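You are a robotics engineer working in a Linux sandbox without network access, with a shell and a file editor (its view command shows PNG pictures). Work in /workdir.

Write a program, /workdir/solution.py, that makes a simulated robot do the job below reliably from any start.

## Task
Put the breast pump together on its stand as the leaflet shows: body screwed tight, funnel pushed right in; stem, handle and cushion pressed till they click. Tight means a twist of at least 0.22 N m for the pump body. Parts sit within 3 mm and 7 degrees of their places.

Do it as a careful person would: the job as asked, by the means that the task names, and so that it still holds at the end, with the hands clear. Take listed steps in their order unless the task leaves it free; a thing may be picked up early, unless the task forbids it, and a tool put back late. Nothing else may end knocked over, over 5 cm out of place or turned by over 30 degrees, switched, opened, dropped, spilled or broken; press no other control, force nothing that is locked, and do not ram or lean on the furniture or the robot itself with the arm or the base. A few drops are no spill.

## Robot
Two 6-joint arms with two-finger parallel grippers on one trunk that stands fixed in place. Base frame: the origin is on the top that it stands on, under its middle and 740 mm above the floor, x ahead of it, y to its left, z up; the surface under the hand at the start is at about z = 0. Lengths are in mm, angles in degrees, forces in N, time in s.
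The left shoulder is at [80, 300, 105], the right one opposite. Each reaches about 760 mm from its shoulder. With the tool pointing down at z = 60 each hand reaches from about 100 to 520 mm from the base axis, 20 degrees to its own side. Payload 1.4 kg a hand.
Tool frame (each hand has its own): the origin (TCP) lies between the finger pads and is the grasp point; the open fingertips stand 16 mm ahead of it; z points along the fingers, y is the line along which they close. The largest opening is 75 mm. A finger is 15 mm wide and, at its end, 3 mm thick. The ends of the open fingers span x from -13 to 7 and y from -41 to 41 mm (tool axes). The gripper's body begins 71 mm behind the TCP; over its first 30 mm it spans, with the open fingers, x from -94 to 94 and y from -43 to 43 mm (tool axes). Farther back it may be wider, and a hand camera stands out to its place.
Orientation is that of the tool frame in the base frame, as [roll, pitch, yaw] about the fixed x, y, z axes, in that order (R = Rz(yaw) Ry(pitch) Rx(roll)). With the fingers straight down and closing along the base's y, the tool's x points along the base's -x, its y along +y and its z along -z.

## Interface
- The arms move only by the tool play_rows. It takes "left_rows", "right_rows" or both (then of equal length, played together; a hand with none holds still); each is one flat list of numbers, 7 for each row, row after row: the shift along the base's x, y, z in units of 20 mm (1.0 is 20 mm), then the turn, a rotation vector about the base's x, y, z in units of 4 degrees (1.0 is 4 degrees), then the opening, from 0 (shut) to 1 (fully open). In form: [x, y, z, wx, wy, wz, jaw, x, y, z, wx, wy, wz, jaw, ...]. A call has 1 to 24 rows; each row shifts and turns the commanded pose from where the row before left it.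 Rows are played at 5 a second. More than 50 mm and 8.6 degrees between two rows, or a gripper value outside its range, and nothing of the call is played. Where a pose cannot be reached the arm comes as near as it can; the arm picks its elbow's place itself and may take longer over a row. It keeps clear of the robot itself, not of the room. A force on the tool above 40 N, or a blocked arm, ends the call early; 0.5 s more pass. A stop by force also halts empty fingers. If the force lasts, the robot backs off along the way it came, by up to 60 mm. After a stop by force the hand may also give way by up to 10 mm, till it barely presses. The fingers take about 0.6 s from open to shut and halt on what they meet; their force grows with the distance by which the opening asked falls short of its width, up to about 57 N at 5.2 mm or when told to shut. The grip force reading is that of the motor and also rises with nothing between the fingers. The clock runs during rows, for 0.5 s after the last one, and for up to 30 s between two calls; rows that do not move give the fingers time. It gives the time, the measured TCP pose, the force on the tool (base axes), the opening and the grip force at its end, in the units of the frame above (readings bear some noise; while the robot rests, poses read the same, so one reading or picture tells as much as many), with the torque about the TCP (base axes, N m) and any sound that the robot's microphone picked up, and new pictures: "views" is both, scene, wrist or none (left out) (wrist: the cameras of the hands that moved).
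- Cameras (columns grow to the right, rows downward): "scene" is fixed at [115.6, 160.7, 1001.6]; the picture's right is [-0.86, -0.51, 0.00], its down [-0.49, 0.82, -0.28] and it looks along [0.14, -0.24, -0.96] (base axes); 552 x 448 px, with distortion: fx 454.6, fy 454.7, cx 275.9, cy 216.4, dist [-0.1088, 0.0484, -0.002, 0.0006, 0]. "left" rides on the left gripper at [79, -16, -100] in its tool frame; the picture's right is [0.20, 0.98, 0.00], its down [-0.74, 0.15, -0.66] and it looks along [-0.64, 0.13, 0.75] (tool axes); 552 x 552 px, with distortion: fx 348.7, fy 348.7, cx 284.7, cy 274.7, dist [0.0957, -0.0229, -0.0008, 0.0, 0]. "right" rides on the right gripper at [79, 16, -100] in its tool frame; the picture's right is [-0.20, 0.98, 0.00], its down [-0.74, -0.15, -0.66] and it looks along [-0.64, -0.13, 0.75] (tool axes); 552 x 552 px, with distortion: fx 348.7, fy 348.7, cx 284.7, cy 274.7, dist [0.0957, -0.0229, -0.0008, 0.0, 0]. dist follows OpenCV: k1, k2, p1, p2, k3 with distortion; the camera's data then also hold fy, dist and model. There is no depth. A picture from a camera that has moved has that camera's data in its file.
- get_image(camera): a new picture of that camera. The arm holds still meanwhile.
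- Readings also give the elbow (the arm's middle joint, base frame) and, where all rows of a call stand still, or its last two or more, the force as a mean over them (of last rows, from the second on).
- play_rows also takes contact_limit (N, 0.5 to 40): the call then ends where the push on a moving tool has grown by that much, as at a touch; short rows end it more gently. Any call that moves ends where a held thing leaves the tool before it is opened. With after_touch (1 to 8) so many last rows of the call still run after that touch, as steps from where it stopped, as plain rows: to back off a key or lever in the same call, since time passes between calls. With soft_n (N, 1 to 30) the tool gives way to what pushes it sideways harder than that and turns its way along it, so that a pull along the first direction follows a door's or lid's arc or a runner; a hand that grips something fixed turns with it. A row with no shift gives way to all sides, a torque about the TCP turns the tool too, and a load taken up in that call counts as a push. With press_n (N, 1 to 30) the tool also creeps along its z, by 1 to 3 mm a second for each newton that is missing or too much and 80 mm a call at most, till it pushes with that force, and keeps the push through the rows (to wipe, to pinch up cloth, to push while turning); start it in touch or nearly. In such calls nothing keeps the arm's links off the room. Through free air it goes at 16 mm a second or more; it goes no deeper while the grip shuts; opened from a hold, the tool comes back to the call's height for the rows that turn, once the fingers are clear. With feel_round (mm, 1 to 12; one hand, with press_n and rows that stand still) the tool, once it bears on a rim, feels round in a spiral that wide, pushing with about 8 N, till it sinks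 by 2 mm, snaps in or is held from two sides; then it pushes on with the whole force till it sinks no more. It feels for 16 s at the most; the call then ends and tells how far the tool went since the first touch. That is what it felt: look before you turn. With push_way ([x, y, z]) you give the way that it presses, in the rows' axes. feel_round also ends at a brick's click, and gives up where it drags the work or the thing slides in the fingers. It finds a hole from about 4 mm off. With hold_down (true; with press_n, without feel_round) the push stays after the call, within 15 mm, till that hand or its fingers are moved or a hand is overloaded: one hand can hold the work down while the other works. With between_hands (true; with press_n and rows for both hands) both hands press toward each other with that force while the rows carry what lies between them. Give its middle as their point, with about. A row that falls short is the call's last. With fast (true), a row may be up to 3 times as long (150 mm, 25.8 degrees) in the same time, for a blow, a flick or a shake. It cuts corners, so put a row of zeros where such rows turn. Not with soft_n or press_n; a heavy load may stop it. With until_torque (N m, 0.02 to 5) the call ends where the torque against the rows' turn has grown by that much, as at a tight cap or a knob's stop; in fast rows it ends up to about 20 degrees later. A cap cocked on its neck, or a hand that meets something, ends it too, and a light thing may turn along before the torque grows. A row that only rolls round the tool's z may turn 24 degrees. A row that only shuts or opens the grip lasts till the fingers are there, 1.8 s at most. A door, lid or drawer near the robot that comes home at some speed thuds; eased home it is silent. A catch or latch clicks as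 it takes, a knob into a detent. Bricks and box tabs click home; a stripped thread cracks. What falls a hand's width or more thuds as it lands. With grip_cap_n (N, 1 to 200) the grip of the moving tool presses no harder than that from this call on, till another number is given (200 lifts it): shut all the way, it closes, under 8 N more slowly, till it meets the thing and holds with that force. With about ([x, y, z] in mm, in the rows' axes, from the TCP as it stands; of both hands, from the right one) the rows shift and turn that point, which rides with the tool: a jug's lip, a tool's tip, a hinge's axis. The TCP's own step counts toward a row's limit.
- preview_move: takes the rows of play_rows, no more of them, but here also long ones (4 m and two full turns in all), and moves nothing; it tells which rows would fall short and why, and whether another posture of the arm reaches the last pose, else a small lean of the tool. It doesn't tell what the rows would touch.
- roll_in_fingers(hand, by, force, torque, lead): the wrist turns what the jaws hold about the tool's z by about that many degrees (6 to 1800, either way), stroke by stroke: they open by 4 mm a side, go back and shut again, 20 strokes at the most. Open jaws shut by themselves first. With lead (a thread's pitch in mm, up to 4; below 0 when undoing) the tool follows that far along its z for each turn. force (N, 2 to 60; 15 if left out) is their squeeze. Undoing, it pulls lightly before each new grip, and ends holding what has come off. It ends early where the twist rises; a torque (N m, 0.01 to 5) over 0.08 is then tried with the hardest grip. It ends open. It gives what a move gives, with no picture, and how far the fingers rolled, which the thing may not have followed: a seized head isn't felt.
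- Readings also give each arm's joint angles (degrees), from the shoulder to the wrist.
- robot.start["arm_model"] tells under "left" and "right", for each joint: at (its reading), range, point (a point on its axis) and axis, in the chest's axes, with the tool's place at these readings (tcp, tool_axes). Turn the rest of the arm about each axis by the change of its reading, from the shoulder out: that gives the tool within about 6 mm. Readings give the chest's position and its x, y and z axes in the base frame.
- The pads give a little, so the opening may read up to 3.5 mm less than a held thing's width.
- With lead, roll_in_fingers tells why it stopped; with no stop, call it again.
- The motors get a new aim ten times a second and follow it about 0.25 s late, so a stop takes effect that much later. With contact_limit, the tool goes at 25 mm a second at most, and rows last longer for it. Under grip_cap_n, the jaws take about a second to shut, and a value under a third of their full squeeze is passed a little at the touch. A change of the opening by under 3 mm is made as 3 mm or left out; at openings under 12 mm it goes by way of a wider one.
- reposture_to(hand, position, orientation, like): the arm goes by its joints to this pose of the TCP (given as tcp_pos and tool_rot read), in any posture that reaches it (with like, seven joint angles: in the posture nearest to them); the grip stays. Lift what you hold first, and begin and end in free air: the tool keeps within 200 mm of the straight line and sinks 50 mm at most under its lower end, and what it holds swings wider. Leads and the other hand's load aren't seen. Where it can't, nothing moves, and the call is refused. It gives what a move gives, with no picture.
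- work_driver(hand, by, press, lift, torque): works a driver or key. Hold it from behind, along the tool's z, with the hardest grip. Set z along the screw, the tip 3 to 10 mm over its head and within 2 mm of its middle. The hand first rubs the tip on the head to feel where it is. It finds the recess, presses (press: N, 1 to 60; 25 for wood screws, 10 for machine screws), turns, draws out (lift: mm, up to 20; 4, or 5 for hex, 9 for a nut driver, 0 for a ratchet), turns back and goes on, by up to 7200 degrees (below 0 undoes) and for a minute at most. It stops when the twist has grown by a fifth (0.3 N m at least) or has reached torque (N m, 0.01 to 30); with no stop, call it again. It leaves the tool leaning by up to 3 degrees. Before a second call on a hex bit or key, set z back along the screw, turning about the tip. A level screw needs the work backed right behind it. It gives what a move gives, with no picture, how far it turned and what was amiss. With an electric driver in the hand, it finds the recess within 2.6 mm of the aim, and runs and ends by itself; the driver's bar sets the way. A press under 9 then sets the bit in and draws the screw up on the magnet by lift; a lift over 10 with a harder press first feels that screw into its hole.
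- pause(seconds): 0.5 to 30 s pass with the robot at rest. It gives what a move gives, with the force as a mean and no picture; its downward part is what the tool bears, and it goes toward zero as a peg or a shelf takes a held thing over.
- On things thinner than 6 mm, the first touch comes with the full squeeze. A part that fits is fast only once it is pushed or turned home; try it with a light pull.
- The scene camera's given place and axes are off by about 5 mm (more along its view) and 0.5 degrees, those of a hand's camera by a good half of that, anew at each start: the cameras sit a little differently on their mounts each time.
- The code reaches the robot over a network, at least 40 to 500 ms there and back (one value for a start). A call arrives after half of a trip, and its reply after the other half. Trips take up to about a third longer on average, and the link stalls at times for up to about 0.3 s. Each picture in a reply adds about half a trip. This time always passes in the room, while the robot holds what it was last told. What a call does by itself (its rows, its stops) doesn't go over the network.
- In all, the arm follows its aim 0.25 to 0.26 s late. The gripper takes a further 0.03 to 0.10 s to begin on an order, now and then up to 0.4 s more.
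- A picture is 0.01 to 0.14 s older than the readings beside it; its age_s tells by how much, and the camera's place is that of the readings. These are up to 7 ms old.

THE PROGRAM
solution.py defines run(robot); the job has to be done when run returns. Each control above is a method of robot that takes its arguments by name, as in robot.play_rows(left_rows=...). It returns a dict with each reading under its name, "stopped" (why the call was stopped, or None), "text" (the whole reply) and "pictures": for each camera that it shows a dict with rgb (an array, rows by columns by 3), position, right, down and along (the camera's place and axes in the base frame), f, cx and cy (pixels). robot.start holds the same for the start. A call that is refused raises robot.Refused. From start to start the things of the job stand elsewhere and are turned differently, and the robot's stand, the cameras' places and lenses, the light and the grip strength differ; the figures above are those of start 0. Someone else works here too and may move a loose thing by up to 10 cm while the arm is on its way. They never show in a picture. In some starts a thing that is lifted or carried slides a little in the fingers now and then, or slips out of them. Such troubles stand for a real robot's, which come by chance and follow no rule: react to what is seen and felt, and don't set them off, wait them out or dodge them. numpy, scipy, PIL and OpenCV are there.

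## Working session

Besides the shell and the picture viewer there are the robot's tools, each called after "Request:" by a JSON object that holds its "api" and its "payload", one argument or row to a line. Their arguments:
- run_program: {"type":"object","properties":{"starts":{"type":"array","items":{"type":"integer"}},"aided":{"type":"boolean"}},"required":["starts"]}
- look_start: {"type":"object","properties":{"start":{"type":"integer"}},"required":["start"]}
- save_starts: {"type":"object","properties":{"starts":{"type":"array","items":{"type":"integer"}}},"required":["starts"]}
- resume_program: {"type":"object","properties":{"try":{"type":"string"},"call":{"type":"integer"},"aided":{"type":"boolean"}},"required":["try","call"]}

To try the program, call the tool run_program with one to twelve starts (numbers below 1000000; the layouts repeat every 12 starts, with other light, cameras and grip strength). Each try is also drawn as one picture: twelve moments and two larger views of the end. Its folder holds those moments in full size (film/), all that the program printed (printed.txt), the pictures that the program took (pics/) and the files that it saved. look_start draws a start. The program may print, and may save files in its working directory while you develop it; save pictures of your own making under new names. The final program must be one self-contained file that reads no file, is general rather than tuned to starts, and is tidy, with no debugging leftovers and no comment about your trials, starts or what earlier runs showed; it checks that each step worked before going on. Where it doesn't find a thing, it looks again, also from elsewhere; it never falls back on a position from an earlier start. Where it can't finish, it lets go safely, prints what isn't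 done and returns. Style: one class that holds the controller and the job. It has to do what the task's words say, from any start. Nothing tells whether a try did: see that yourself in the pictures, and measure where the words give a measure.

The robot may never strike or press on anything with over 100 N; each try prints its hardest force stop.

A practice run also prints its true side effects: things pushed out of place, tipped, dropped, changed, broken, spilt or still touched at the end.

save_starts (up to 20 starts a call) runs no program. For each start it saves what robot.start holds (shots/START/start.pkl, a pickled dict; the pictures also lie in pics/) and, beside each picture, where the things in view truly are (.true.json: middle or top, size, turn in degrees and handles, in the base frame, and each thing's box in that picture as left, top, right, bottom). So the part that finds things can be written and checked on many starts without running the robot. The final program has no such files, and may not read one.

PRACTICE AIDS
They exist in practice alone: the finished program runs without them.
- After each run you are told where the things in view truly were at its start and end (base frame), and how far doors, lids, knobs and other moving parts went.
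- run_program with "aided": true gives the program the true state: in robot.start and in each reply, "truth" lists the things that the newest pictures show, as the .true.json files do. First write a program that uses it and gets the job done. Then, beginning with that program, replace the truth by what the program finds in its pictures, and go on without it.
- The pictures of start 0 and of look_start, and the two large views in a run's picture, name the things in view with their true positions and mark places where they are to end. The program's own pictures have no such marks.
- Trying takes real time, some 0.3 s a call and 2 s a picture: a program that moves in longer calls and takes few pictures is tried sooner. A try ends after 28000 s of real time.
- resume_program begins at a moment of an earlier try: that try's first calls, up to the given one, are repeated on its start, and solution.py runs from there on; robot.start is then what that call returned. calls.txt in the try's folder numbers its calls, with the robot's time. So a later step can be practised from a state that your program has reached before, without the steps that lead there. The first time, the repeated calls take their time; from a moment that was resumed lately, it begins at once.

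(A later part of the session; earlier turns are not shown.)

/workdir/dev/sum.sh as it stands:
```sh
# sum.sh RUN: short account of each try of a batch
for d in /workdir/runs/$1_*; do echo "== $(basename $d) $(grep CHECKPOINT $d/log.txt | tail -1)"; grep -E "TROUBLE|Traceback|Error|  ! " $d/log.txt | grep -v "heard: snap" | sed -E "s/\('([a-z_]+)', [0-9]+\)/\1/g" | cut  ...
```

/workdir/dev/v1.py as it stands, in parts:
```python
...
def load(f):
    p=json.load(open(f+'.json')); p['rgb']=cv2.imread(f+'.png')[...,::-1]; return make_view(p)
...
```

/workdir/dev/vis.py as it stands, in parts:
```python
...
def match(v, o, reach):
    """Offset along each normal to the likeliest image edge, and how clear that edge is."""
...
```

Request:
{"api": "run_program", "payload": {
  "starts": [56,57,58,59,60,61,62,63,64,65,66,67],
  "aided": true
}}

```text
start 56: the program ran to its end; ended at 738 s after 480 calls; force stops 0; side effects: none; picture: runs/045_start56/film.png
truly, at the start (base frame, mm): pump stand middle [305.0, -36.0, 12.0], turned 102.0 degrees; milk collecting bottle middle [394.0, 177.0, 52.0], turned -95.0 degrees; duckbill valve middle [255.0, 197.0, 23.0], turned -141.0 degrees; pump diaphragm middle [316.0, -190.0, 15.0], turned 88.0 degrees; pump funnel middle [381.0, -298.0, 39.0], turned -101.0 degrees; pump body middle [394.0, 283.0, 51.0], turned -95.0 degrees; pull stem middle [294.0, -339.0, 21.0], turned -101.0 degrees; pump handle middle [429.0, -381.0, 56.0], turned -101.0 degrees; funnel cushion middle [348.0, -395.0, 19.0], turned -101.0 degrees; blue drying tray middle [366.0, -348.0, 53.0], turned -101.0 degrees; grey drying tray middle [345.0, 242.0, 16.0], turned -95.0 degrees; folded blue t-shirt middle [594.0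, 344.0, 30.0], turned 91.0 degrees; folded grey t-shirt middle [598.0, 351.0, 10.0], turned 89.0 degrees; yellow whale t-shirt middle [604.0, -447.0, 33.0], its own corners (two of the hem, then the upper outer ends) [[692.0, -412.0, 13.0], [610.0, -407.0, 2.0], [527.0, -379.0, 4.0], [639.0, -539.0, 1.0]], the middle of its top edge [523.0, -485.0, 6.0], 21% lying open; breast pump leaflet middle [621.0, -84.0, 133.0], turned -86.0 degrees
truly, at the end (base frame, mm): pump stand middle [305.0, -36.0, 12.0], turned 102.0 degrees; milk collecting bottle middle [305.0, -36.0, 53.0], turned -150.0 degrees; pump funnel middle [276.0, -82.0, 165.0], turned -68.0 degrees; pump body middle [300.0, -45.0, 136.0], turned 57.0 degrees; pull stem middle [305.0, -36.0, 202.0], turned -41.0 degrees; pump handle middle [317.0, -17.0, 145.0], turned 59.0 degrees; funnel cushion middle [262.0, -103.0, 181.0], turned -25.0 degrees; blue drying tray middle [366.0, -349.0, 53.0], turned -101.0 degrees; grey drying tray middle [345.0, 242.0, 16.0], turned -95.0 degrees; folded blue t-shirt middle [594.0, 344.0, 30.0], turned 91.0 degrees; folded grey t-shirt middle [598.0, 351.0, 10.0], turned 89.0 degrees; yellow whale t-shirt middle [604.0, -447.0, 33.0], its own corners (two of the hem, then the upper outer ends) [[692.0, -412.0, 13.0], [610.0, -407.0, 2.0], [527.0, -379.0, 4.0], [639.0, -539.0, 1.0]], the middle of its top edge [523.0, -485.0, 6.0], 21% lying open

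start 57: the program ran to its end; ended at 756 s after 505 calls; force stops 0; side effects: none; picture: runs/045_start57/film.png
truly, at the start (base frame, mm): pump stand middle [313.0, -48.0, 12.0], turned 99.0 degrees; milk collecting bottle middle [351.0, 212.0, 52.0], turned -93.0 degrees; duckbill valve middle [239.0, 199.0, 23.0], turned -120.0 degrees; pump diaphragm middle [162.0, -169.0, 15.0], turned -110.0 degrees; pump funnel middle [313.0, -217.0, 39.0], turned -91.0 degrees; pump body middle [346.0, 318.0, 51.0], turned -93.0 degrees; pull stem middle [235.0, -273.0, 21.0], turned -91.0 degrees; pump handle middle [375.0, -290.0, 56.0], turned -91.0 degrees; funnel cushion middle [299.0, -319.0, 19.0], turned -91.0 degrees; grey drying tray middle [299.0, 275.0, 16.0], turned -93.0 degrees; blue drying tray middle [307.0, -269.0, 53.0], turned -91.0 degrees; folded blue t-shirt middle [544.0, 394.0, 30.0], turned 91.0 degrees; folded grey t-shirt middle [548.0, 401.0, 10.0], turned 89.0 degrees; yellow whale t-shirt middle [554.0, -397.0, 33.0], its own corners (two of the hem, then the upper outer ends) [[642.0, -362.0, 13.0], [560.0, -357.0, 2.0], [477.0, -329.0, 4.0], [589.0, -489.0, 1.0]], the middle of its top edge [473.0, -435.0, 6.0], 21% lying open; breast pump leaflet middle [579.0, -39.0, 133.0], turned -93.0 degrees
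truly, at the end (base frame, mm): pump stand middle [313.0, -46.0, 12.0], turned 98.0 degrees; milk collecting bottle middle [313.0, -45.0, 53.0], turned 177.0 degrees; pump funnel middle [282.0, -88.0, 164.0], turned -73.0 degrees; pump body middle [307.0, -54.0, 136.0], turned 54.0 degrees; pull stem middle [313.0, -46.0, 202.0], turned -75.0 degrees; pump handle middle [326.0, -28.0, 145.0], turned 54.0 degrees; funnel cushion middle [267.0, -108.0, 180.0], turned 98.0 degrees; grey drying tray middle [299.0, 274.0, 16.0], turned -93.0 degrees; blue drying tray middle [310.0, -266.0, 53.0], turned -90.0 degrees; folded blue t-shirt middle [544.0, 394.0, 30.0], turned 91.0 degrees; yellow whale t-shirt middle [554.0, -397.0, 33.0], its own corners (two of the hem, then the upper outer ends) [[642.0, -362.0, 13.0], [560.0, -357.0, 2.0], [477.0, -329.0, 4.0], [589.0, -489.0, 1.0]], the middle of its top edge [473.0, -435.0, 6.0], 21% lying open; folded grey t-shirt middle [548.0, 401.0, 10.0], turned 89.0 degrees
trouble: the cushion has got away

start 58: the program ran to its end; ended at 934 s after 637 calls; force stops 0; side effects: none; picture: runs/045_start58/film.png
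truly, at the start (base frame, mm): pump stand middle [397.0, 180.0, 12.0], turned 132.0 degrees; milk collecting bottle middle [394.0, 379.0, 52.0], turned -91.0 degrees; duckbill valve middle [311.0, 335.0, 17.0], turned 177.0 degrees; pump diaphragm middle [206.0, -13.0, 15.0], turned 102.0 degrees; pump funnel middle [355.0, -68.0, 39.0], turned -90.0 degrees; pump body middle [386.0, 485.0, 51.0], turned -91.0 degrees; pull stem middle [278.0, -125.0, 21.0], turned -90.0 degrees; pump handle middle [418.0, -140.0, 56.0], turned -90.0 degrees; funnel cushion middle [342.0, -170.0, 19.0], turned -90.0 degrees; grey drying tray middle [340.0, 440.0, 16.0], turned -91.0 degrees; blue drying tray middle [350.0, -120.0, 53.0], turned -90.0 degrees; yellow whale t-shirt middle [604.0, -247.0, 33.0], its own corners (two of the hem, then the upper outer ends) [[692.0, -212.0, 13.0], [610.0, -207.0, 2.0], [527.0, -179.0, 4.0], [639.0, -339.0, 1.0]], the middle of its top edge [523.0, -285.0, 6.0], 21% lying open; breast pump leaflet middle [636.0, 131.0, 133.0], turned -88.0 degrees; folded blue t-shirt middle [594.0, 544.0, 30.0], turned 91.0 degrees; folded grey t-shirt middle [598.0, 551.0, 10.0], turned 89.0 degrees
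truly, at the end (base frame, mm): pump stand middle [400.0, 181.0, 12.0], turned 137.0 degrees; milk collecting bottle middle [400.0, 181.0, 53.0], turned 165.0 degrees; pump funnel middle [385.0, 130.0, 164.0], turned -48.0 degrees; pump body middle [397.0, 171.0, 136.0], turned 74.0 degrees; pull stem middle [400.0, 181.0, 202.0], turned -44.0 degrees; pump handle middle [406.0, 202.0, 145.0], turned 73.0 degrees; funnel cushion middle [378.0, 106.0, 180.0], turned -29.0 degrees; grey drying tray middle [340.0, 440.0, 16.0], turned -91.0 degrees; blue drying tray middle [351.0, -119.0, 53.0], turned -90.0 degrees; yellow whale t-shirt middle [604.0, -247.0, 33.0], its own corners (two of the hem, then the upper outer ends) [[692.0, -212.0, 13.0], [610.0, -207.0, 2.0], [527.0, -179.0, 4.0], [639.0, -339.0, 1.0]], the middle of its top edge [523.0, -285.0, 6.0], 21% lying open
trouble: the cushion has got away
trouble: the cushion has got away
trouble: the cushion is not where it was
trouble: the cushion is not home

start 59: the program ran to its end; ended at 779 s after 492 calls; force stops 0; side effects: none; picture: runs/045_start59/film.png
truly, at the start (base frame, mm): pump stand middle [415.0, 212.0, 12.0], turned 157.0 degrees; milk collecting bottle middle [405.0, 380.0, 52.0], turned -90.0 degrees; duckbill valve middle [299.0, 247.0, 19.0], turned -48.0 degrees; pump diaphragm middle [218.0, -12.0, 15.0], turned -143.0 degrees; pump funnel middle [359.0, -121.0, 39.0], turned -82.0 degrees; pump body middle [395.0, 485.0, 51.0], turned -90.0 degrees; pull stem middle [291.0, -188.0, 21.0], turned -82.0 degrees; pump handle middle [431.0, -184.0, 56.0], turned -82.0 degrees; funnel cushion middle [360.0, -224.0, 19.0], turned -82.0 degrees; blue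 drying tray middle [361.0, -173.0, 53.0], turned -82.0 degrees; grey drying tray middle [350.0, 440.0, 16.0], turned -90.0 degrees; yellow whale t-shirt middle [604.0, -247.0, 33.0], its own corners (two of the hem, then the upper outer ends) [[692.0, -212.0, 13.0], [610.0, -207.0, 2.0], [527.0, -179.0, 4.0], [639.0, -339.0, 1.0]], the middle of its top edge [523.0, -285.0, 6.0], 21% lying open; breast pump leaflet middle [622.0, 123.0, 133.0], turned -94.0 degrees; folded blue t-shirt middle [594.0, 544.0, 30.0], turned 91.0 degrees; folded grey t-shirt middle [598.0, 551.0, 10.0], turned 89.0 degrees
truly, at the end (base frame, mm): pump stand middle [415.0, 213.0, 12.0], turned 157.0 degrees; milk collecting bottle middle [415.0, 213.0, 53.0], turned 154.0 degrees; pump funnel middle [396.0, 165.0, 164.0], turned -37.0 degrees; pump body middle [411.0, 204.0, 136.0], turned 68.0 degrees; pull stem middle [415.0, 214.0, 201.0], turned -28.0 degrees; pump handle middle [423.0, 234.0, 145.0], turned 70.0 degrees; funnel cushion middle [345.0, -228.0, 22.0], turned -109.0 degrees; grey drying tray middle [350.0, 440.0, 16.0], turned -90.0 degrees; blue drying tray middle [362.0, -174.0, 53.0], turned -82.0 degrees; yellow whale t-shirt middle [604.0, -247.0, 33.0], its own corners (two of the hem, then the upper outer ends) [[692.0, -212.0, 13.0], [610.0, -207.0, 2.0], [527.0, -179.0, 4.0], [639.0, -339.0, 1.0]], the middle of its top edge [523.0, -285.0, 6.0], 21% lying open
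trouble: the cushion has got away
trouble: the cushion is not where it was
trouble: the cushion has got away
trouble: the cushion has got away
trouble: the cushion is not where it was
Stopped, since the cushion is not where it was. Not done: cushion in place, pump upright

start 60: the program ran to its end; ended at 817 s after 495 calls; force stops 0; side effects: none; picture: runs/045_start60/film.png
truly, at the start (base frame, mm): pump stand middle [407.0, -47.0, 12.0], turned -99.0 degrees; milk collecting bottle middle [405.0, 180.0, 52.0], turned -90.0 degrees; duckbill valve middle [316.0, 194.0, 23.0], turned -164.0 degrees; pump diaphragm middle [294.0, -163.0, 15.0], turned -10.0 degrees; pump funnel middle [354.0, -282.0, 39.0], turned -91.0 degrees; pump body middle [395.0, 285.0, 51.0], turned -90.0 degrees; pull stem middle [276.0, -338.0, 21.0], turned -91.0 degrees; pump handle middle [415.0, -355.0, 56.0], turned -91.0 degrees; funnel cushion middle [339.0, -384.0, 19.0], turned -91.0 degrees; blue drying tray middle [348.0, -334.0, 53.0], turned -91.0 degrees; grey drying tray middle [350.0, 240.0, 16.0], turned -90.0 degrees; folded blue t-shirt middle [594.0, 344.0, 30.0], turned 91.0 degrees; folded grey t-shirt middle [598.0, 351.0, 10.0], turned 89.0 degrees; yellow whale t-shirt middle [604.0, -447.0, 33.0], its own corners (two of the hem, then the upper outer ends) [[692.0, -412.0, 13.0], [610.0, -407.0, 2.0], [527.0, -379.0, 4.0], [639.0, -539.0, 1.0]], the middle of its top edge [523.0, -485.0, 6.0], 21% lying open; breast pump leaflet middle [621.0, 5.0, 133.0], turned -87.0 degrees
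truly, at the end (base frame, mm): pump stand middle [407.0, -45.0, 12.0], turned -100.0 degrees; milk collecting bottle middle [407.0, -44.0, 53.0], turned 102.0 degrees; pump funnel middle [380.0, -89.0, 164.0], turned -46.0 degrees; pump body middle [402.0, -53.0, 136.0], turned 60.0 degrees; pull stem middle [407.0, -44.0, 202.0], turned -38.0 degrees; pump handle middle [419.0, -26.0, 145.0], turned 56.0 degrees; funnel cushion middle [368.0, -111.0, 180.0], turned -46.0 degrees; blue drying tray middle [349.0, -334.0, 53.0], turned -91.0 degrees; grey drying tray middle [350.0, 240.0, 16.0], turned -90.0 degrees; folded blue t-shirt middle [594.0, 344.0, 30.0], turned 91.0 degrees; folded grey t-shirt middle [598.0, 351.0, 10.0], turned 89.0 degrees; yellow whale t-shirt middle [604.0, -447.0, 33.0], its own corners (two of the hem, then the upper outer ends) [[692.0, -412.0, 13.0], [610.0, -407.0, 2.0], [527.0, -379.0, 4.0], [639.0, -539.0, 1.0]], the middle of its top edge [523.0, -485.0, 6.0], 21% lying open

start 61: the program ran to its end; ended at 949 s after 332 calls; force stops 0; side effects: none; picture: runs/045_start61/film.png
truly, at the start (base frame, mm): pump stand middle [341.0, -38.0, 12.0], turned 69.0 degrees; milk collecting bottle middle [404.0, 177.0, 52.0], turned -92.0 degrees; duckbill valve middle [335.0, 228.0, 23.0], turned 166.0 degrees; pump diaphragm middle [244.0, -186.0, 15.0], turned 170.0 degrees; pump funnel middle [356.0, -290.0, 39.0], turned -91.0 degrees; pump body middle [397.0, 283.0, 51.0], turned -92.0 degrees; pull stem middle [278.0, -345.0, 21.0], turned -91.0 degrees; pump handle middle [417.0, -363.0, 56.0], turned -91.0 degrees; funnel cushion middle [341.0, -391.0, 19.0], turned -91.0 degrees; blue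 drying tray middle [350.0, -341.0, 53.0], turned -91.0 degrees; grey drying tray middle [351.0, 238.0, 16.0], turned -92.0 degrees; folded blue t-shirt middle [594.0, 344.0, 30.0], turned 91.0 degrees; folded grey t-shirt middle [598.0, 351.0, 10.0], turned 89.0 degrees; yellow whale t-shirt middle [604.0, -447.0, 33.0], its own corners (two of the hem, then the upper outer ends) [[692.0, -412.0, 13.0], [610.0, -407.0, 2.0], [527.0, -379.0, 4.0], [639.0, -539.0, 1.0]], the middle of its top edge [523.0, -485.0, 6.0], 21% lying open; breast pump leaflet middle [616.0, -56.0, 133.0], turned -93.0 degrees
truly, at the end (base frame, mm): pump stand middle [341.0, -38.0, 12.0], turned 69.0 degrees; milk collecting bottle middle [340.0, -38.0, 53.0], turned -140.0 degrees; duckbill valve middle [281.0, 298.0, 21.0], turned -152.0 degrees; pump diaphragm middle [244.0, -186.0, 15.0], turned 170.0 degrees; pump funnel middle [356.0, -290.0, 39.0], turned -91.0 degrees; pump body middle [397.0, 283.0, 51.0], turned -92.0 degrees; pull stem middle [278.0, -345.0, 21.0], turned -91.0 degrees; pump handle middle [417.0, -363.0, 56.0], turned -91.0 degrees; funnel cushion middle [341.0, -391.0, 19.0], turned -91.0 degrees; blue drying tray middle [350.0, -341.0, 53.0], turned -91.0 degrees; grey drying tray middle [351.0, 238.0, 16.0], turned -92.0 degrees; folded blue t-shirt middle [594.0, 344.0, 30.0], turned 91.0 degrees; folded grey t-shirt middle [598.0, 351.0, 10.0], turned 89.0 degrees; yellow whale t-shirt middle [604.0, -447.0, 33.0], its own corners (two of the hem, then the upper outer ends) [[692.0, -412.0, 13.0], [610.0, -407.0, 2.0], [527.0, -379.0, 4.0], [639.0, -539.0, 1.0]], the middle of its top edge [523.0, -485.0, 6.0], 21% lying open
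trouble: the valve is not where it was
trouble: the valve is not where it was
trouble: the valve is nowhere to be seen
trouble: the valve is nowhere to be seen
trouble: the valve is nowhere to be seen
Stopped, since the valve is nowhere to be seen. Not done: valve in place, body in place, body tight, port turned to the hands, diaphragm in place, stem in place, handle in place, funnel in place, cushion in place, pump upright

start 62: the program ran to its end; ended at 774 s after 516 calls; force stops 0; side effects: none; picture: runs/045_start62/film.png
truly, at the start (base frame, mm): pump stand middle [357.0, -36.0, 12.0], turned 11.0 degrees; milk collecting bottle middle [342.0, 235.0, 52.0], turned -93.0 degrees; duckbill valve middle [254.0, 161.0, 19.0], turned 124.0 degrees; pump diaphragm middle [222.0, -118.0, 15.0], turned 139.0 degrees; pump funnel middle [320.0, -228.0, 39.0], turned -91.0 degrees; pump body middle [337.0, 341.0, 51.0], turned -93.0 degrees; pull stem middle [242.0, -284.0, 21.0], turned -91.0 degrees; pump handle middle [382.0, -301.0, 56.0], turned -91.0 degrees; funnel cushion middle [306.0, -330.0, 19.0], turned -91.0 degrees; blue drying tray middle [314.0, -280.0, 53.0], turned -91.0 degrees; grey drying tray middle [290.0, 298.0, 16.0], turned -93.0 degrees; folded blue t-shirt middle [544.0, 394.0, 30.0], turned 91.0 degrees; yellow whale t-shirt middle [554.0, -397.0, 33.0], its own corners (two of the hem, then the upper outer ends) [[642.0, -362.0, 13.0], [560.0, -357.0, 2.0], [477.0, -329.0, 4.0], [589.0, -489.0, 1.0]], the middle of its top edge [473.0, -435.0, 6.0], 21% lying open; folded grey t-shirt middle [548.0, 401.0, 10.0], turned 89.0 degrees; breast pump leaflet middle [583.0, -30.0, 133.0], turned -87.0 degrees
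truly, at the end (base frame, mm): pump stand middle [359.0, -33.0, 12.0], turned 11.0 degrees; milk collecting bottle middle [359.0, -32.0, 53.0], turned 162.0 degrees; pump funnel middle [325.0, -72.0, 164.0], turned -54.0 degrees; pump body middle [353.0, -40.0, 136.0], turned 49.0 degrees; pull stem middle [359.0, -32.0, 202.0], turned -38.0 degrees; pump handle middle [373.0, -15.0, 145.0], turned 50.0 degrees; funnel cushion middle [309.0, -91.0, 180.0], turned -61.0 degrees; grey drying tray middle [290.0, 298.0, 16.0], turned -93.0 degrees; blue drying tray middle [316.0, -282.0, 53.0], turned -90.0 degrees; folded blue t-shirt middle [544.0, 394.0, 30.0], turned 91.0 degrees; yellow whale t-shirt middle [554.0, -397.0, 33.0], its own corners (two of the hem, then the upper outer ends) [[642.0, -362.0, 13.0], [560.0, -357.0, 2.0], [477.0, -329.0, 4.0], [589.0, -489.0, 1.0]], the middle of its top edge [473.0, -435.0, 6.0], 21% lying open; folded grey t-shirt middle [548.0, 401.0, 10.0], turned 89.0 degrees
trouble: the cushion has got away
trouble: the cushion has got away
trouble: the cushion has got away

start 63: the program ran to its end; ended at 888 s after 535 calls; force stops 0; side effects: none; picture: runs/045_start63/film.png
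truly, at the start (base frame, mm): pump stand middle [223.0, -57.0, 12.0], turned -46.0 degrees; milk collecting bottle middle [305.0, 180.0, 52.0], turned -90.0 degrees; duckbill valve middle [126.0, 105.0, 19.0], turned -170.0 degrees; pump funnel middle [255.0, -318.0, 39.0], turned -80.0 degrees; pump body middle [295.0, 285.0, 51.0], turned -90.0 degrees; pull stem middle [189.0, -387.0, 21.0], turned -80.0 degrees; pump handle middle [329.0, -379.0, 56.0], turned -80.0 degrees; funnel cushion middle [259.0, -421.0, 19.0], turned -80.0 degrees; folded blue t-shirt middle [494.0, 344.0, 30.0], turned 91.0 degrees; folded grey t-shirt middle [498.0, 351.0, 10.0], turned 89.0 degrees; blue drying tray middle [259.0, -370.0, 53.0], turned -80.0 degrees; grey drying tray middle [250.0, 240.0, 16.0], turned -90.0 degrees; yellow whale t-shirt middle [504.0, -447.0, 33.0], its own corners (two of the hem, then the upper outer ends) [[592.0, -412.0, 13.0], [510.0, -407.0, 2.0], [427.0, -379.0, 4.0], [539.0, -539.0, 1.0]], the middle of its top edge [423.0, -485.0, 6.0], 21% lying open; breast pump leaflet middle [527.0, -29.0, 133.0], turned -85.0 degrees
truly, at the end (base frame, mm): pump stand middle [222.0, -55.0, 12.0], turned -47.0 degrees; pump funnel middle [211.0, -106.0, 164.0], turned -25.0 degrees; pump body middle [220.0, -65.0, 136.0], turned 78.0 degrees; pull stem middle [222.0, -55.0, 202.0], turned 35.0 degrees; pump handle middle [227.0, -33.0, 145.0], turned 76.0 degrees; funnel cushion middle [206.0, -131.0, 180.0], turned -42.0 degrees; blue drying tray middle [258.0, -371.0, 53.0], turned -80.0 degrees; grey drying tray middle [250.0, 240.0, 16.0], turned -90.0 degrees; folded blue t-shirt middle [494.0, 344.0, 30.0], turned 91.0 degrees; folded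 grey t-shirt middle [498.0, 351.0, 10.0], turned 89.0 degrees; yellow whale t-shirt middle [504.0, -447.0, 33.0], its own corners (two of the hem, then the upper outer ends) [[592.0, -412.0, 13.0], [510.0, -407.0, 2.0], [427.0, -379.0, 4.0], [539.0, -539.0, 1.0]], the middle of its top edge [423.0, -485.0, 6.0], 21% lying open
trouble: the diaphragm is not where it was
trouble: the cushion has got away

start 64: the program ran to its end; ended at 797 s after 476 calls; force stops 0; side effects: none; picture: runs/045_start64/film.png
truly, at the start (base frame, mm): pump stand middle [298.0, 152.0, 12.0], turned -156.0 degrees; milk collecting bottle middle [344.0, 362.0, 52.0], turned -95.0 degrees; duckbill valve middle [219.0, 373.0, 23.0], turned 88.0 degrees; pump diaphragm middle [160.0, 18.0, 15.0], turned -94.0 degrees; pump funnel middle [317.0, -90.0, 39.0], turned -95.0 degrees; pump body middle [342.0, 468.0, 51.0], turned -95.0 degrees; pull stem middle [236.0, -141.0, 21.0], turned -95.0 degrees; pump handle middle [374.0, -167.0, 56.0], turned -95.0 degrees; funnel cushion middle [296.0, -191.0, 19.0], turned -95.0 degrees; yellow whale t-shirt middle [554.0, -247.0, 33.0], its own corners (two of the hem, then the upper outer ends) [[642.0, -212.0, 13.0], [560.0, -207.0, 2.0], [477.0, -179.0, 4.0], [589.0, -339.0, 1.0]], the middle of its top edge [473.0, -285.0, 6.0], 21% lying open; grey drying tray middle [294.0, 427.0, 16.0], turned -95.0 degrees; blue drying tray middle [308.0, -142.0, 53.0], turned -95.0 degrees; breast pump leaflet middle [566.0, 153.0, 133.0], turned -95.0 degrees; folded blue t-shirt middle [544.0, 544.0, 30.0], turned 91.0 degrees; folded grey t-shirt middle [548.0, 551.0, 10.0], turned 89.0 degrees
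truly, at the end (base frame, mm): pump stand middle [297.0, 155.0, 12.0], turned -158.0 degrees; milk collecting bottle middle [360.0, 136.0, 25.0], turned -21.0 degrees; pump funnel middle [285.0, -317.0, 39.0], turned -147.0 degrees; pump body middle [321.0, 62.0, 28.0], turned -21.0 degrees; pull stem middle [307.0, -4.0, 24.0], turned 158.0 degrees; pump handle middle [348.0, 42.0, 20.0], turned -21.0 degrees; funnel cushion middle [191.0, -359.0, 19.0], turned -148.0 degrees; blue drying tray middle [238.0, -339.0, 53.0], turned -148.0 degrees; grey drying tray middle [294.0, 427.0, 16.0], turned -95.0 degrees; yellow whale t-shirt middle [554.0, -247.0, 33.0], its own corners (two of the hem, then the upper outer ends) [[642.0, -212.0, 13.0], [560.0, -207.0, 2.0], [477.0, -179.0, 4.0], [589.0, -339.0, 1.0]], the middle of its top edge [473.0, -285.0, 6.0], 21% lying open; folded blue t-shirt middle [544.0, 544.0, 30.0], turned 91.0 degrees; folded grey t-shirt middle [548.0, 551.0, 10.0], turned 89.0 degrees
trouble: the right arm cannot reach that far
trouble: the body is not where it was
trouble: the body is not where it was
trouble: the body is not where it was
trouble: the body is not where it was
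Stopped, since the body is not where it was. Not done: handle in place, funnel in place, cushion in place, pump upright

start 65: the program ran to its end; ended at 737 s after 499 calls; force stops 0; side effects: none; picture: runs/045_start65/film.png
truly, at the start (base frame, mm): pump stand middle [390.0, -48.0, 12.0], turned -74.0 degrees; milk collecting bottle middle [405.0, 180.0, 52.0], turned -90.0 degrees; duckbill valve middle [291.0, 150.0, 23.0], turned 12.0 degrees; pump diaphragm middle [314.0, -174.0, 15.0], turned -55.0 degrees; pump funnel middle [357.0, -300.0, 39.0], turned -84.0 degrees; pump body middle [395.0, 285.0, 51.0], turned -90.0 degrees; pull stem middle [286.0, -364.0, 21.0], turned -84.0 degrees; pump handle middle [427.0, -365.0, 56.0], turned -84.0 degrees; funnel cushion middle [354.0, -403.0, 19.0], turned -84.0 degrees; blue drying tray middle [357.0, -352.0, 53.0], turned -84.0 degrees; grey drying tray middle [350.0, 240.0, 16.0], turned -90.0 degrees; folded blue t-shirt middle [594.0, 344.0, 30.0], turned 91.0 degrees; folded grey t-shirt middle [598.0, 351.0, 10.0], turned 89.0 degrees; yellow whale t-shirt middle [604.0, -447.0, 33.0], its own corners (two of the hem, then the upper outer ends) [[692.0, -412.0, 13.0], [610.0, -407.0, 2.0], [527.0, -379.0, 4.0], [639.0, -539.0, 1.0]], the middle of its top edge [523.0, -485.0, 6.0], 21% lying open; breast pump leaflet middle [607.0, -82.0, 133.0], turned -90.0 degrees
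truly, at the end (base frame, mm): pump stand middle [388.0, -46.0, 12.0], turned -74.0 degrees; milk collecting bottle middle [388.0, -46.0, 53.0], turned 125.0 degrees; pump funnel middle [358.0, -89.0, 164.0], turned -36.0 degrees; pump body middle [382.0, -54.0, 136.0], turned 56.0 degrees; pull stem middle [388.0, -46.0, 202.0], turned -35.0 degrees; pump handle middle [400.0, -28.0, 145.0], turned 55.0 degrees; funnel cushion middle [343.0, -109.0, 180.0], turned -36.0 degrees; blue drying tray middle [357.0, -354.0, 53.0], turned -84.0 degrees; grey drying tray middle [350.0, 240.0, 16.0], turned -90.0 degrees; folded blue t-shirt middle [594.0, 344.0, 30.0], turned 91.0 degrees; folded grey t-shirt middle [598.0, 351.0, 10.0], turned 89.0 degrees; yellow whale t-shirt middle [604.0, -447.0, 33.0], its own corners (two of the hem, then the upper outer ends) [[692.0, -412.0, 13.0], [610.0, -407.0, 2.0], [527.0, -379.0, 4.0], [639.0, -539.0, 1.0]], the middle of its top edge [523.0, -485.0, 6.0], 21% lying open

start 66: the program ran to its end; ended at 893 s after 529 calls; force stops 0; side effects: none; picture: runs/045_start66/film.png
truly, at the start (base frame, mm): pump stand middle [307.0, 202.0, 12.0], turned -31.0 degrees; milk collecting bottle middle [305.0, 430.0, 52.0], turned -90.0 degrees; duckbill valve middle [102.0, 475.0, 19.0], turned -125.0 degrees; pump diaphragm middle [111.0, 12.0, 15.0], turned -24.0 degrees; pump funnel middle [268.0, -32.0, 39.0], turned -87.0 degrees; pump body middle [295.0, 535.0, 51.0], turned -90.0 degrees; pull stem middle [193.0, -93.0, 21.0], turned -87.0 degrees; pump handle middle [334.0, -101.0, 56.0], turned -87.0 degrees; funnel cushion middle [259.0, -135.0, 19.0], turned -87.0 degrees; breast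 pump leaflet middle [538.0, 221.0, 133.0], turned -91.0 degrees; yellow whale t-shirt middle [504.0, -197.0, 33.0], its own corners (two of the hem, then the upper outer ends) [[592.0, -162.0, 13.0], [510.0, -157.0, 2.0], [427.0, -129.0, 4.0], [539.0, -289.0, 1.0]], the middle of its top edge [423.0, -235.0, 6.0], 21% lying open; blue drying tray middle [265.0, -85.0, 53.0], turned -87.0 degrees; grey drying tray middle [250.0, 490.0, 16.0], turned -90.0 degrees; folded blue t-shirt middle [494.0, 594.0, 30.0], turned 91.0 degrees; folded grey t-shirt middle [498.0, 601.0, 10.0], turned 89.0 degrees
truly, at the end (base frame, mm): pump stand middle [306.0, 204.0, 12.0], turned -34.0 degrees; milk collecting bottle middle [306.0, 203.0, 53.0], turned 24.0 degrees; pump funnel middle [281.0, 249.0, 164.0], turned 17.0 degrees; pump body middle [301.0, 212.0, 136.0], turned -62.0 degrees; pull stem middle [306.0, 203.0, 202.0], turned -32.0 degrees; pump handle middle [317.0, 184.0, 145.0], turned -61.0 degrees; funnel cushion middle [268.0, 271.0, 180.0], turned 25.0 degrees; grey drying tray middle [250.0, 490.0, 16.0], turned -90.0 degrees; blue drying tray middle [264.0, -83.0, 53.0], turned -88.0 degrees; breast pump leaflet middle [538.0, 221.0, 133.0], turned -91.0 degrees; yellow whale t-shirt middle [504.0, -197.0, 33.0], its own corners (two of the hem, then the upper outer ends) [[592.0, -162.0, 13.0], [510.0, -157.0, 2.0], [427.0, -129.0, 4.0], [539.0, -289.0, 1.0]], the middle of its top edge [423.0, -235.0, 6.0], 21% lying open; folded blue t-shirt middle [494.0, 594.0, 30.0], turned 91.0 degrees; folded grey t-shirt middle [498.0, 601.0, 10.0], turned 89.0 degrees

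start 67: the program ran to its end; ended at 1058 s after 615 calls; force stops 0; side effects: none; picture: runs/045_start67/film.png
truly, at the start (base frame, mm): pump stand middle [265.0, 183.0, 12.0], turned 89.0 degrees; milk collecting bottle middle [305.0, 380.0, 52.0], turned -90.0 degrees; pump diaphragm middle [149.0, 33.0, 15.0], turned 55.0 degrees; pump funnel middle [260.0, -105.0, 39.0], turned -91.0 degrees; pump body middle [295.0, 485.0, 51.0], turned -90.0 degrees; pull stem middle [181.0, -160.0, 21.0], turned -91.0 degrees; pump handle middle [321.0, -178.0, 56.0], turned -91.0 degrees; funnel cushion middle [244.0, -207.0, 19.0], turned -91.0 degrees; breast pump leaflet middle [523.0, 211.0, 133.0], turned -92.0 degrees; yellow whale t-shirt middle [504.0, -247.0, 33.0], its own corners (two of the hem, then the upper outer ends) [[592.0, -212.0, 13.0], [510.0, -207.0, 2.0], [427.0, -179.0, 4.0], [539.0, -339.0, 1.0]], the middle of its top edge [423.0, -285.0, 6.0], 21% lying open; blue drying tray middle [253.0, -157.0, 53.0], turned -91.0 degrees; grey drying tray middle [250.0, 440.0, 16.0], turned -90.0 degrees; folded blue t-shirt middle [494.0, 544.0, 30.0], turned 91.0 degrees; folded grey t-shirt middle [498.0, 551.0, 10.0], turned 89.0 degrees
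truly, at the end (base frame, mm): pump stand middle [260.0, 183.0, 12.0], turned 87.0 degrees; milk collecting bottle middle [260.0, 182.0, 53.0], turned 168.0 degrees; pump funnel middle [260.0, -105.0, 39.0], turned -91.0 degrees; pump body middle [256.0, 173.0, 136.0], turned 69.0 degrees; pull stem middle [260.0, 182.0, 201.0], turned -46.0 degrees; pump handle middle [264.0, 204.0, 145.0], turned 80.0 degrees; funnel cushion middle [244.0, -207.0, 19.0], turned -91.0 degrees; grey drying tray middle [250.0, 440.0, 16.0], turned -90.0 degrees; blue drying tray middle [253.0, -157.0, 53.0], turned -91.0 degrees; breast pump leaflet middle [523.0, 211.0, 133.0], turned -92.0 degrees; yellow whale t-shirt middle [504.0, -247.0, 33.0], its own corners (two of the hem, then the upper outer ends) [[592.0, -212.0, 13.0], [510.0, -207.0, 2.0], [427.0, -179.0, 4.0], [539.0, -339.0, 1.0]], the middle of its top edge [423.0, -285.0, 6.0], 21% lying open; folded blue t-shirt middle [494.0, 544.0, 30.0], turned 91.0 degrees; folded grey t-shirt middle [498.0, 551.0, 10.0], turned 89.0 degrees
trouble: the handle is not home
trouble: the right arm cannot reach that far
trouble: the handle has got away
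trouble: the handle is not where it was
trouble: the handle is nowhere to be seen
Stopped, since the handle is nowhere to be seen. Not done: handle in place, funnel in place, cushion in place, pump upright
```

```bash
cd /workdir; W=150 sh dev/sum.sh 045 | grep -v "nowhere" | sed -E 's/; the commanded pose.*//' | cut -c1-150
```

```text
== 045_start56 [479] CHECKPOINT straighten cpu 63
F12 F16 F19 twist 0.40 at 4.0 
== 045_start57 [504] CHECKPOINT straighten cpu 64
[429]   ! play_rows stopped in row 13 (right hand): the held thing left the tool
[432] TROUBLE the cushion has got away [mount, put_in, pick, feel_for, check_held, lose]
F16 F19 F22 twist 0.43 at 4.0 
== 045_start58 [636] CHECKPOINT straighten cpu 88
[479]   ! play_rows stopped in row 10 (right hand): the held thing left the tool
[482] TROUBLE the cushion has got away [mount, put_in, pick, feel_for, check_held, lose]
[494]   ! play_rows stopped in row 10 (right hand): the held thing left the tool
[497] TROUBLE the cushion has got away [mount, put_in, pick, feel_for, check_held, lose]
[501] TROUBLE the cushion is not where it was [mount, put_in, pick, examine, miss]
[579] TROUBLE the cushion is not home [mount]
F16 F16 F16 twist 0.38 at 3.0 
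== 045_start59 [435] CHECKPOINT mount funnel cpu 59
[276]   ! play_rows stopped in row 4 (left hand): the held thing left the tool
[448]   ! play_rows stopped in row 9 (right hand): the held thing left the tool
[451] TROUBLE the cushion has got away [mount, put_in, pick, feel_for, check_held, lose]
[455] TROUBLE the cushion is not where it was [mount, put_in, pick, examine, miss]
[468]   ! play_rows stopped in row 9 (right hand): the held thing left the tool
[471] TROUBLE the cushion has got away [mount, put_in, pick, feel_for, check_held, lose]
[483]   ! play_rows stopped in row 13 (right hand): the held thing left the tool
[486] TROUBLE the cushion has got away [mount, put_in, pick, feel_for, check_held, lose]
[490] TROUBLE the cushion is not where it was [mount, put_in, pick, examine, miss]
F8 F19 twist 0.36 at 4.0 
== 045_start60 [494] CHECKPOINT straighten cpu 65
F12 F16 F12 twist 0.38 at 4.0 
== 045_start61 [29] CHECKPOINT mount bottle cpu 10
[33] TROUBLE the valve is not where it was [mount, put_in, pick, examine, miss]
[104] TROUBLE the valve is not where it was [mount, put_in, pick, examine, miss]

== 045_start62 [515] CHECKPOINT straighten cpu 62
[416]   ! play_rows stopped in row 10 (right hand): the held thing left the tool
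[419] TROUBLE the cushion has got away [mount, put_in, pick, feel_for, check_held, lose]
[430]   ! play_rows stopped in row 9 (right hand): the held thing left the tool
[433] TROUBLE the cushion has got away [mount, put_in, pick, feel_for, check_held, lose]
[444]   ! play_rows stopped in row 9 (right hand): the held thing left the tool
[447] TROUBLE the cushion has got away [mount, put_in, pick, feel_for, check_held, lose]
F12 F16 F19 twist 0.37 at 5.0 
== 045_start63 [534] CHECKPOINT straighten cpu 68
[282] TROUBLE the diaphragm is not where it was [mount, put_in, pick, examine, miss]
[460]   ! play_rows stopped in row 9 (right hand): the held thing left the tool
[463] TROUBLE the cushion has got away [mount, put_in, pick, feel_for, check_held, lose]
F8 F19 F19 twist 0.43 at 19.0 
== 045_start64 [323] CHECKPOINT mount stem cpu 42
[364] TROUBLE the right arm cannot reach that far [mount, put_in, let_go, move, follow]
[403] TROUBLE the body is not where it was [mount, put_in, insert, miss]
[421] TROUBLE the body is not where it was [mount, put_in, insert, miss]
[441] TROUBLE the body is not where it was [mount, put_in, insert, miss]
[460] TROUBLE the body is not where it was [mount, put_in, insert, miss]
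F19 F19 twist 0.40 at 3.0 
== 045_start65 [498] CHECKPOINT straighten cpu 68
F12 F16 F22 twist 0.36 at 4.0 
== 045_start66 [528] CHECKPOINT straighten cpu 66
[470]   ! play_rows stopped in row 13 (left hand): the held thing left the tool
F12 F19 F16 twist 0.38 at 13.0 
== 045_start67 [351] CHECKPOINT mount stem cpu 52
[394] TROUBLE the handle is not home [mount]
[462] TROUBLE the right arm cannot reach that far [mount, put_in, let_go, move, follow]
[472] TROUBLE the handle has got away [mount, is_home, lose]
[538] TROUBLE the handle is not where it was [mount, put_in, pick, examine, miss]
F19 F16 twist 0.37 at 10.0 
```

```bash
cd /workdir; cat > /tmp/t.py <<'E'
import pickle,re,glob,numpy as np,sys
np.set_printoptions(precision=1,suppress=True,linewidth=200)
for run in sorted(glob.glob(f'runs/{sys.argv[1]}_*')):
    L=open(run+'/log.txt').read().split('\n'); C=pickle.load(open(run+'/calls.pkl','rb'))
    for i in [k for k,l in enumerate(L) if 'GRASP cushion' in l]:
        hand=L[i].split()[3]; g=[l for l in L[i:i+14] if '    gap' in l]
        if not g: continue
        n=int(re.match(r'\[(\d+)\]',g[0]).group(1))
        seq=[f"{C[k][2][hand+'_finger_gap']}/{C[k][2][hand+'_finger_force']}" for k in range(n,min(n+6,len(C))) if C[k][0]=='play_rows']
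        nxt=[l for l in L[i:i+30] if f'{hand} cushion q' in l and int(re.match(r'\[(\d+)\]',l).group(1))>n][:1]
        t=[x for x in C[n+2][2].get('truth',[]) or [] if 'cushion' in x['name']]
        print(run[-2:],n,L[i].split('lean')[1],'z',C[n][2][hand+'_tcp_pos'][2],'F',np.array(C[n][2][hand+'_ft_force']),*seq,re.sub(r' +',' ',nxt[0].split('cushion')[1]) if nxt else '')
E
python3 /tmp/t.py 045
```

```text
56 423  0  z 41.8 F [ 0.1 -0.7  1.2] 54.0/7.0 50.6/1.8 49.4/2.4 49.4/1.9  q0.57 s0.92 sur3 [ 1.7 0.9 -0. -0.5 0.8 -1.1] d139 r1.0 e[-6.5 1.4 1.2] t1
57 428  0  z 42.5 F [ 0.6  0.  -0.7] 54.2/6.1 46.6/0.1 46.6/0.0 0.0/42.9 0.0/42.9  q0.08 s0.92 sur1 [-0.9 -0.3 -0.9 -0.2 -0. 0. ] d142 r-0.0 e[-14. -9. 30.2] t48
57 443  28  z 40.1 F [-0.6 -0.1 -0.7] 51.2/3.0 49.6/2.6 49.6/2.6 49.6/2.7  q0.53 s0.91 sur3 [0.3 0.9 0.5 1. 0.5 0.1] d145 r-0.2 e[-5.6 -1.8 0.1] t48
58 478  7  z 42.8 F [0.1 0.1 0.2] 54.0/11.0 44.5/0.1 44.5/0.1 0.0/21.7 0.0/22.2  q0.10 s0.91 sur0 [ 1.3 0.7 -0.1 -0.4 0.9 0.3] d149 r0.1 e[-6. -1.2 33.5] t0
58 493  7  z 42.4 F [-0.9 -1.1  1.9] 54.0/9.6 44.0/0.1 44.0/0.1 0.0/28.4 0.0/28.2  q0.11 s0.92 sur0 [ 0.6 -1.2 -0.5 0.4 0.4 0.1] d149 r-0.0 e[-8.5 1.5 28.9] t26
58 516  14  z 47.5 F [-0.5 -0.7  1.4] 57.5/5.8 52.0/4.0 49.5/2.8 49.5/2.6  q0.66 s0.93 sur13 [ 2.7 -2. -1.8 3.3 2.8 -3.3] d149 r4.7 e[-4. -0.2 1.9] t25
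59 447  0  z 41.9 F [-0.1  0.2  0.2] 54.1/3.8 45.5/0.1 45.5/0.2 0.0/0.0 0.0/0.0  q0.22 s0.93 sur18 [-4.1 2.5 1.1 -4. -4.8 -1.6] d151 r-1.3 e[-7.3 1.5 32.1] t0
59 467  0  z 42.2 F [-0.2  0.6  0.5] 55.0/4.7 44.0/0.0 44.0/0.1 0.0/33.6 0.0/33.5  q0.08 s0.89 sur1 [-0.5 -1.7 2. 1.2 -0.5 0.2] d150 r0.3 e[-12.3 -8.4 30. ] t24
59 482  14  z 44.0 F [3.8 0.7 2.9] 58.3/4.3 43.1/4.3 46.2/0.1 0.7/0.1 0.7/0.1  q0.07 s0.91 sur1 [-0. 0.6 -1.7 -0. -0.7 -0. ] d151 r0.1 e[ 8.9 4.1 33.7] t48
60 438  0  z 40.8 F [ 1.5 -0.7  0.2] 54.0/7.2 50.8/1.5 47.2/3.5 47.2/2.8  q0.64 s0.90 sur8 [ 2.7 1.2 -0.3 -0.1 2.2 -2.5] d138 r2.7 e[-2.5 -0.9 3.8] t1
62 415  0  z 41.0 F [-0.6 -0.2  0.8] 54.1/10.6 44.6/0.1 44.6/0.0 0.0/21.9 0.0/21.7  q0.23 s0.93 sur33 [-3.4 1.4 0.4 -4.7 -5.1 -1.7] d142 r-1.8 e[-6.6 2.8 34.5] t0
62 429  0  z 42.5 F [-0.5  0.1  0.5] 54.1/8.8 44.6/0.1 44.6/0.2 0.0/17.1 0.0/16.9  q0.25 s0.92 sur45 [ 1.2 3.3 -3.1 -3.5 5.6 -2. ] d142 r-1.3 e[-8.4 1. 34. ] t0
62 443  0  z 42.7 F [1.7 0.  2.5] 54.1/9.0 44.6/0.0 44.6/0.1 0.0/17.5 0.0/17.7  q0.09 s0.90 sur0 [-0.2 -0. -0.3 -0.5 0.2 0. ] d142 r-0.3 e[ 3.7 8.4 29.9] t48
62 458  7  z 37.5 F [-0.3  0.7 -0.4] 49.8/5.3 46.5/2.9 46.2/3.0 46.2/3.3  q0.61 s0.91 sur2 [-1.2 2.5 -0.3 -0.7 -0.7 -0.3] d143 r0.3 e[-6. -0.4 -2.2] t48
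63 459  7  z 42.5 F [ 0.6 -0.6  0.3] 55.4/7.9 46.5/0.0 46.5/0.0 0.0/39.9 0.0/39.9  q0.13 s0.91 sur2 [-1.8 1.8 0.8 -0.2 -0.9 0.3] d146 r-0.2 e[-15.9 15.6 29.3] t48
63 474  35  z 48.0 F [-1.4  1.5 -0.5] 50.7/3.9 46.8/3.2 46.5/3.8 46.5/3.6  q0.64 s0.94 sur0 [ 0.2 0. -0.7 0.4 0.3 0.2] d142 r0.3 e[-8.2 4.9 1.6] t48
65 434  0  z 41.8 F [-2.7  0.1 -0.6] 54.0/6.1 50.4/4.4 48.8/2.4 49.0/3.3  q0.63 s0.91 sur1 [ 0.7 0.7 0.1 -0.8 -0. 0.1] d142 r-0.4 e[-6. 1.9 0.8] t0
66 469  21  z 47.6 F [ 0.9 -1.4  1.3] 54.0/10.4 44.5/3.7 44.5/3.9 44.5/4.1 44.5/4.1 
```

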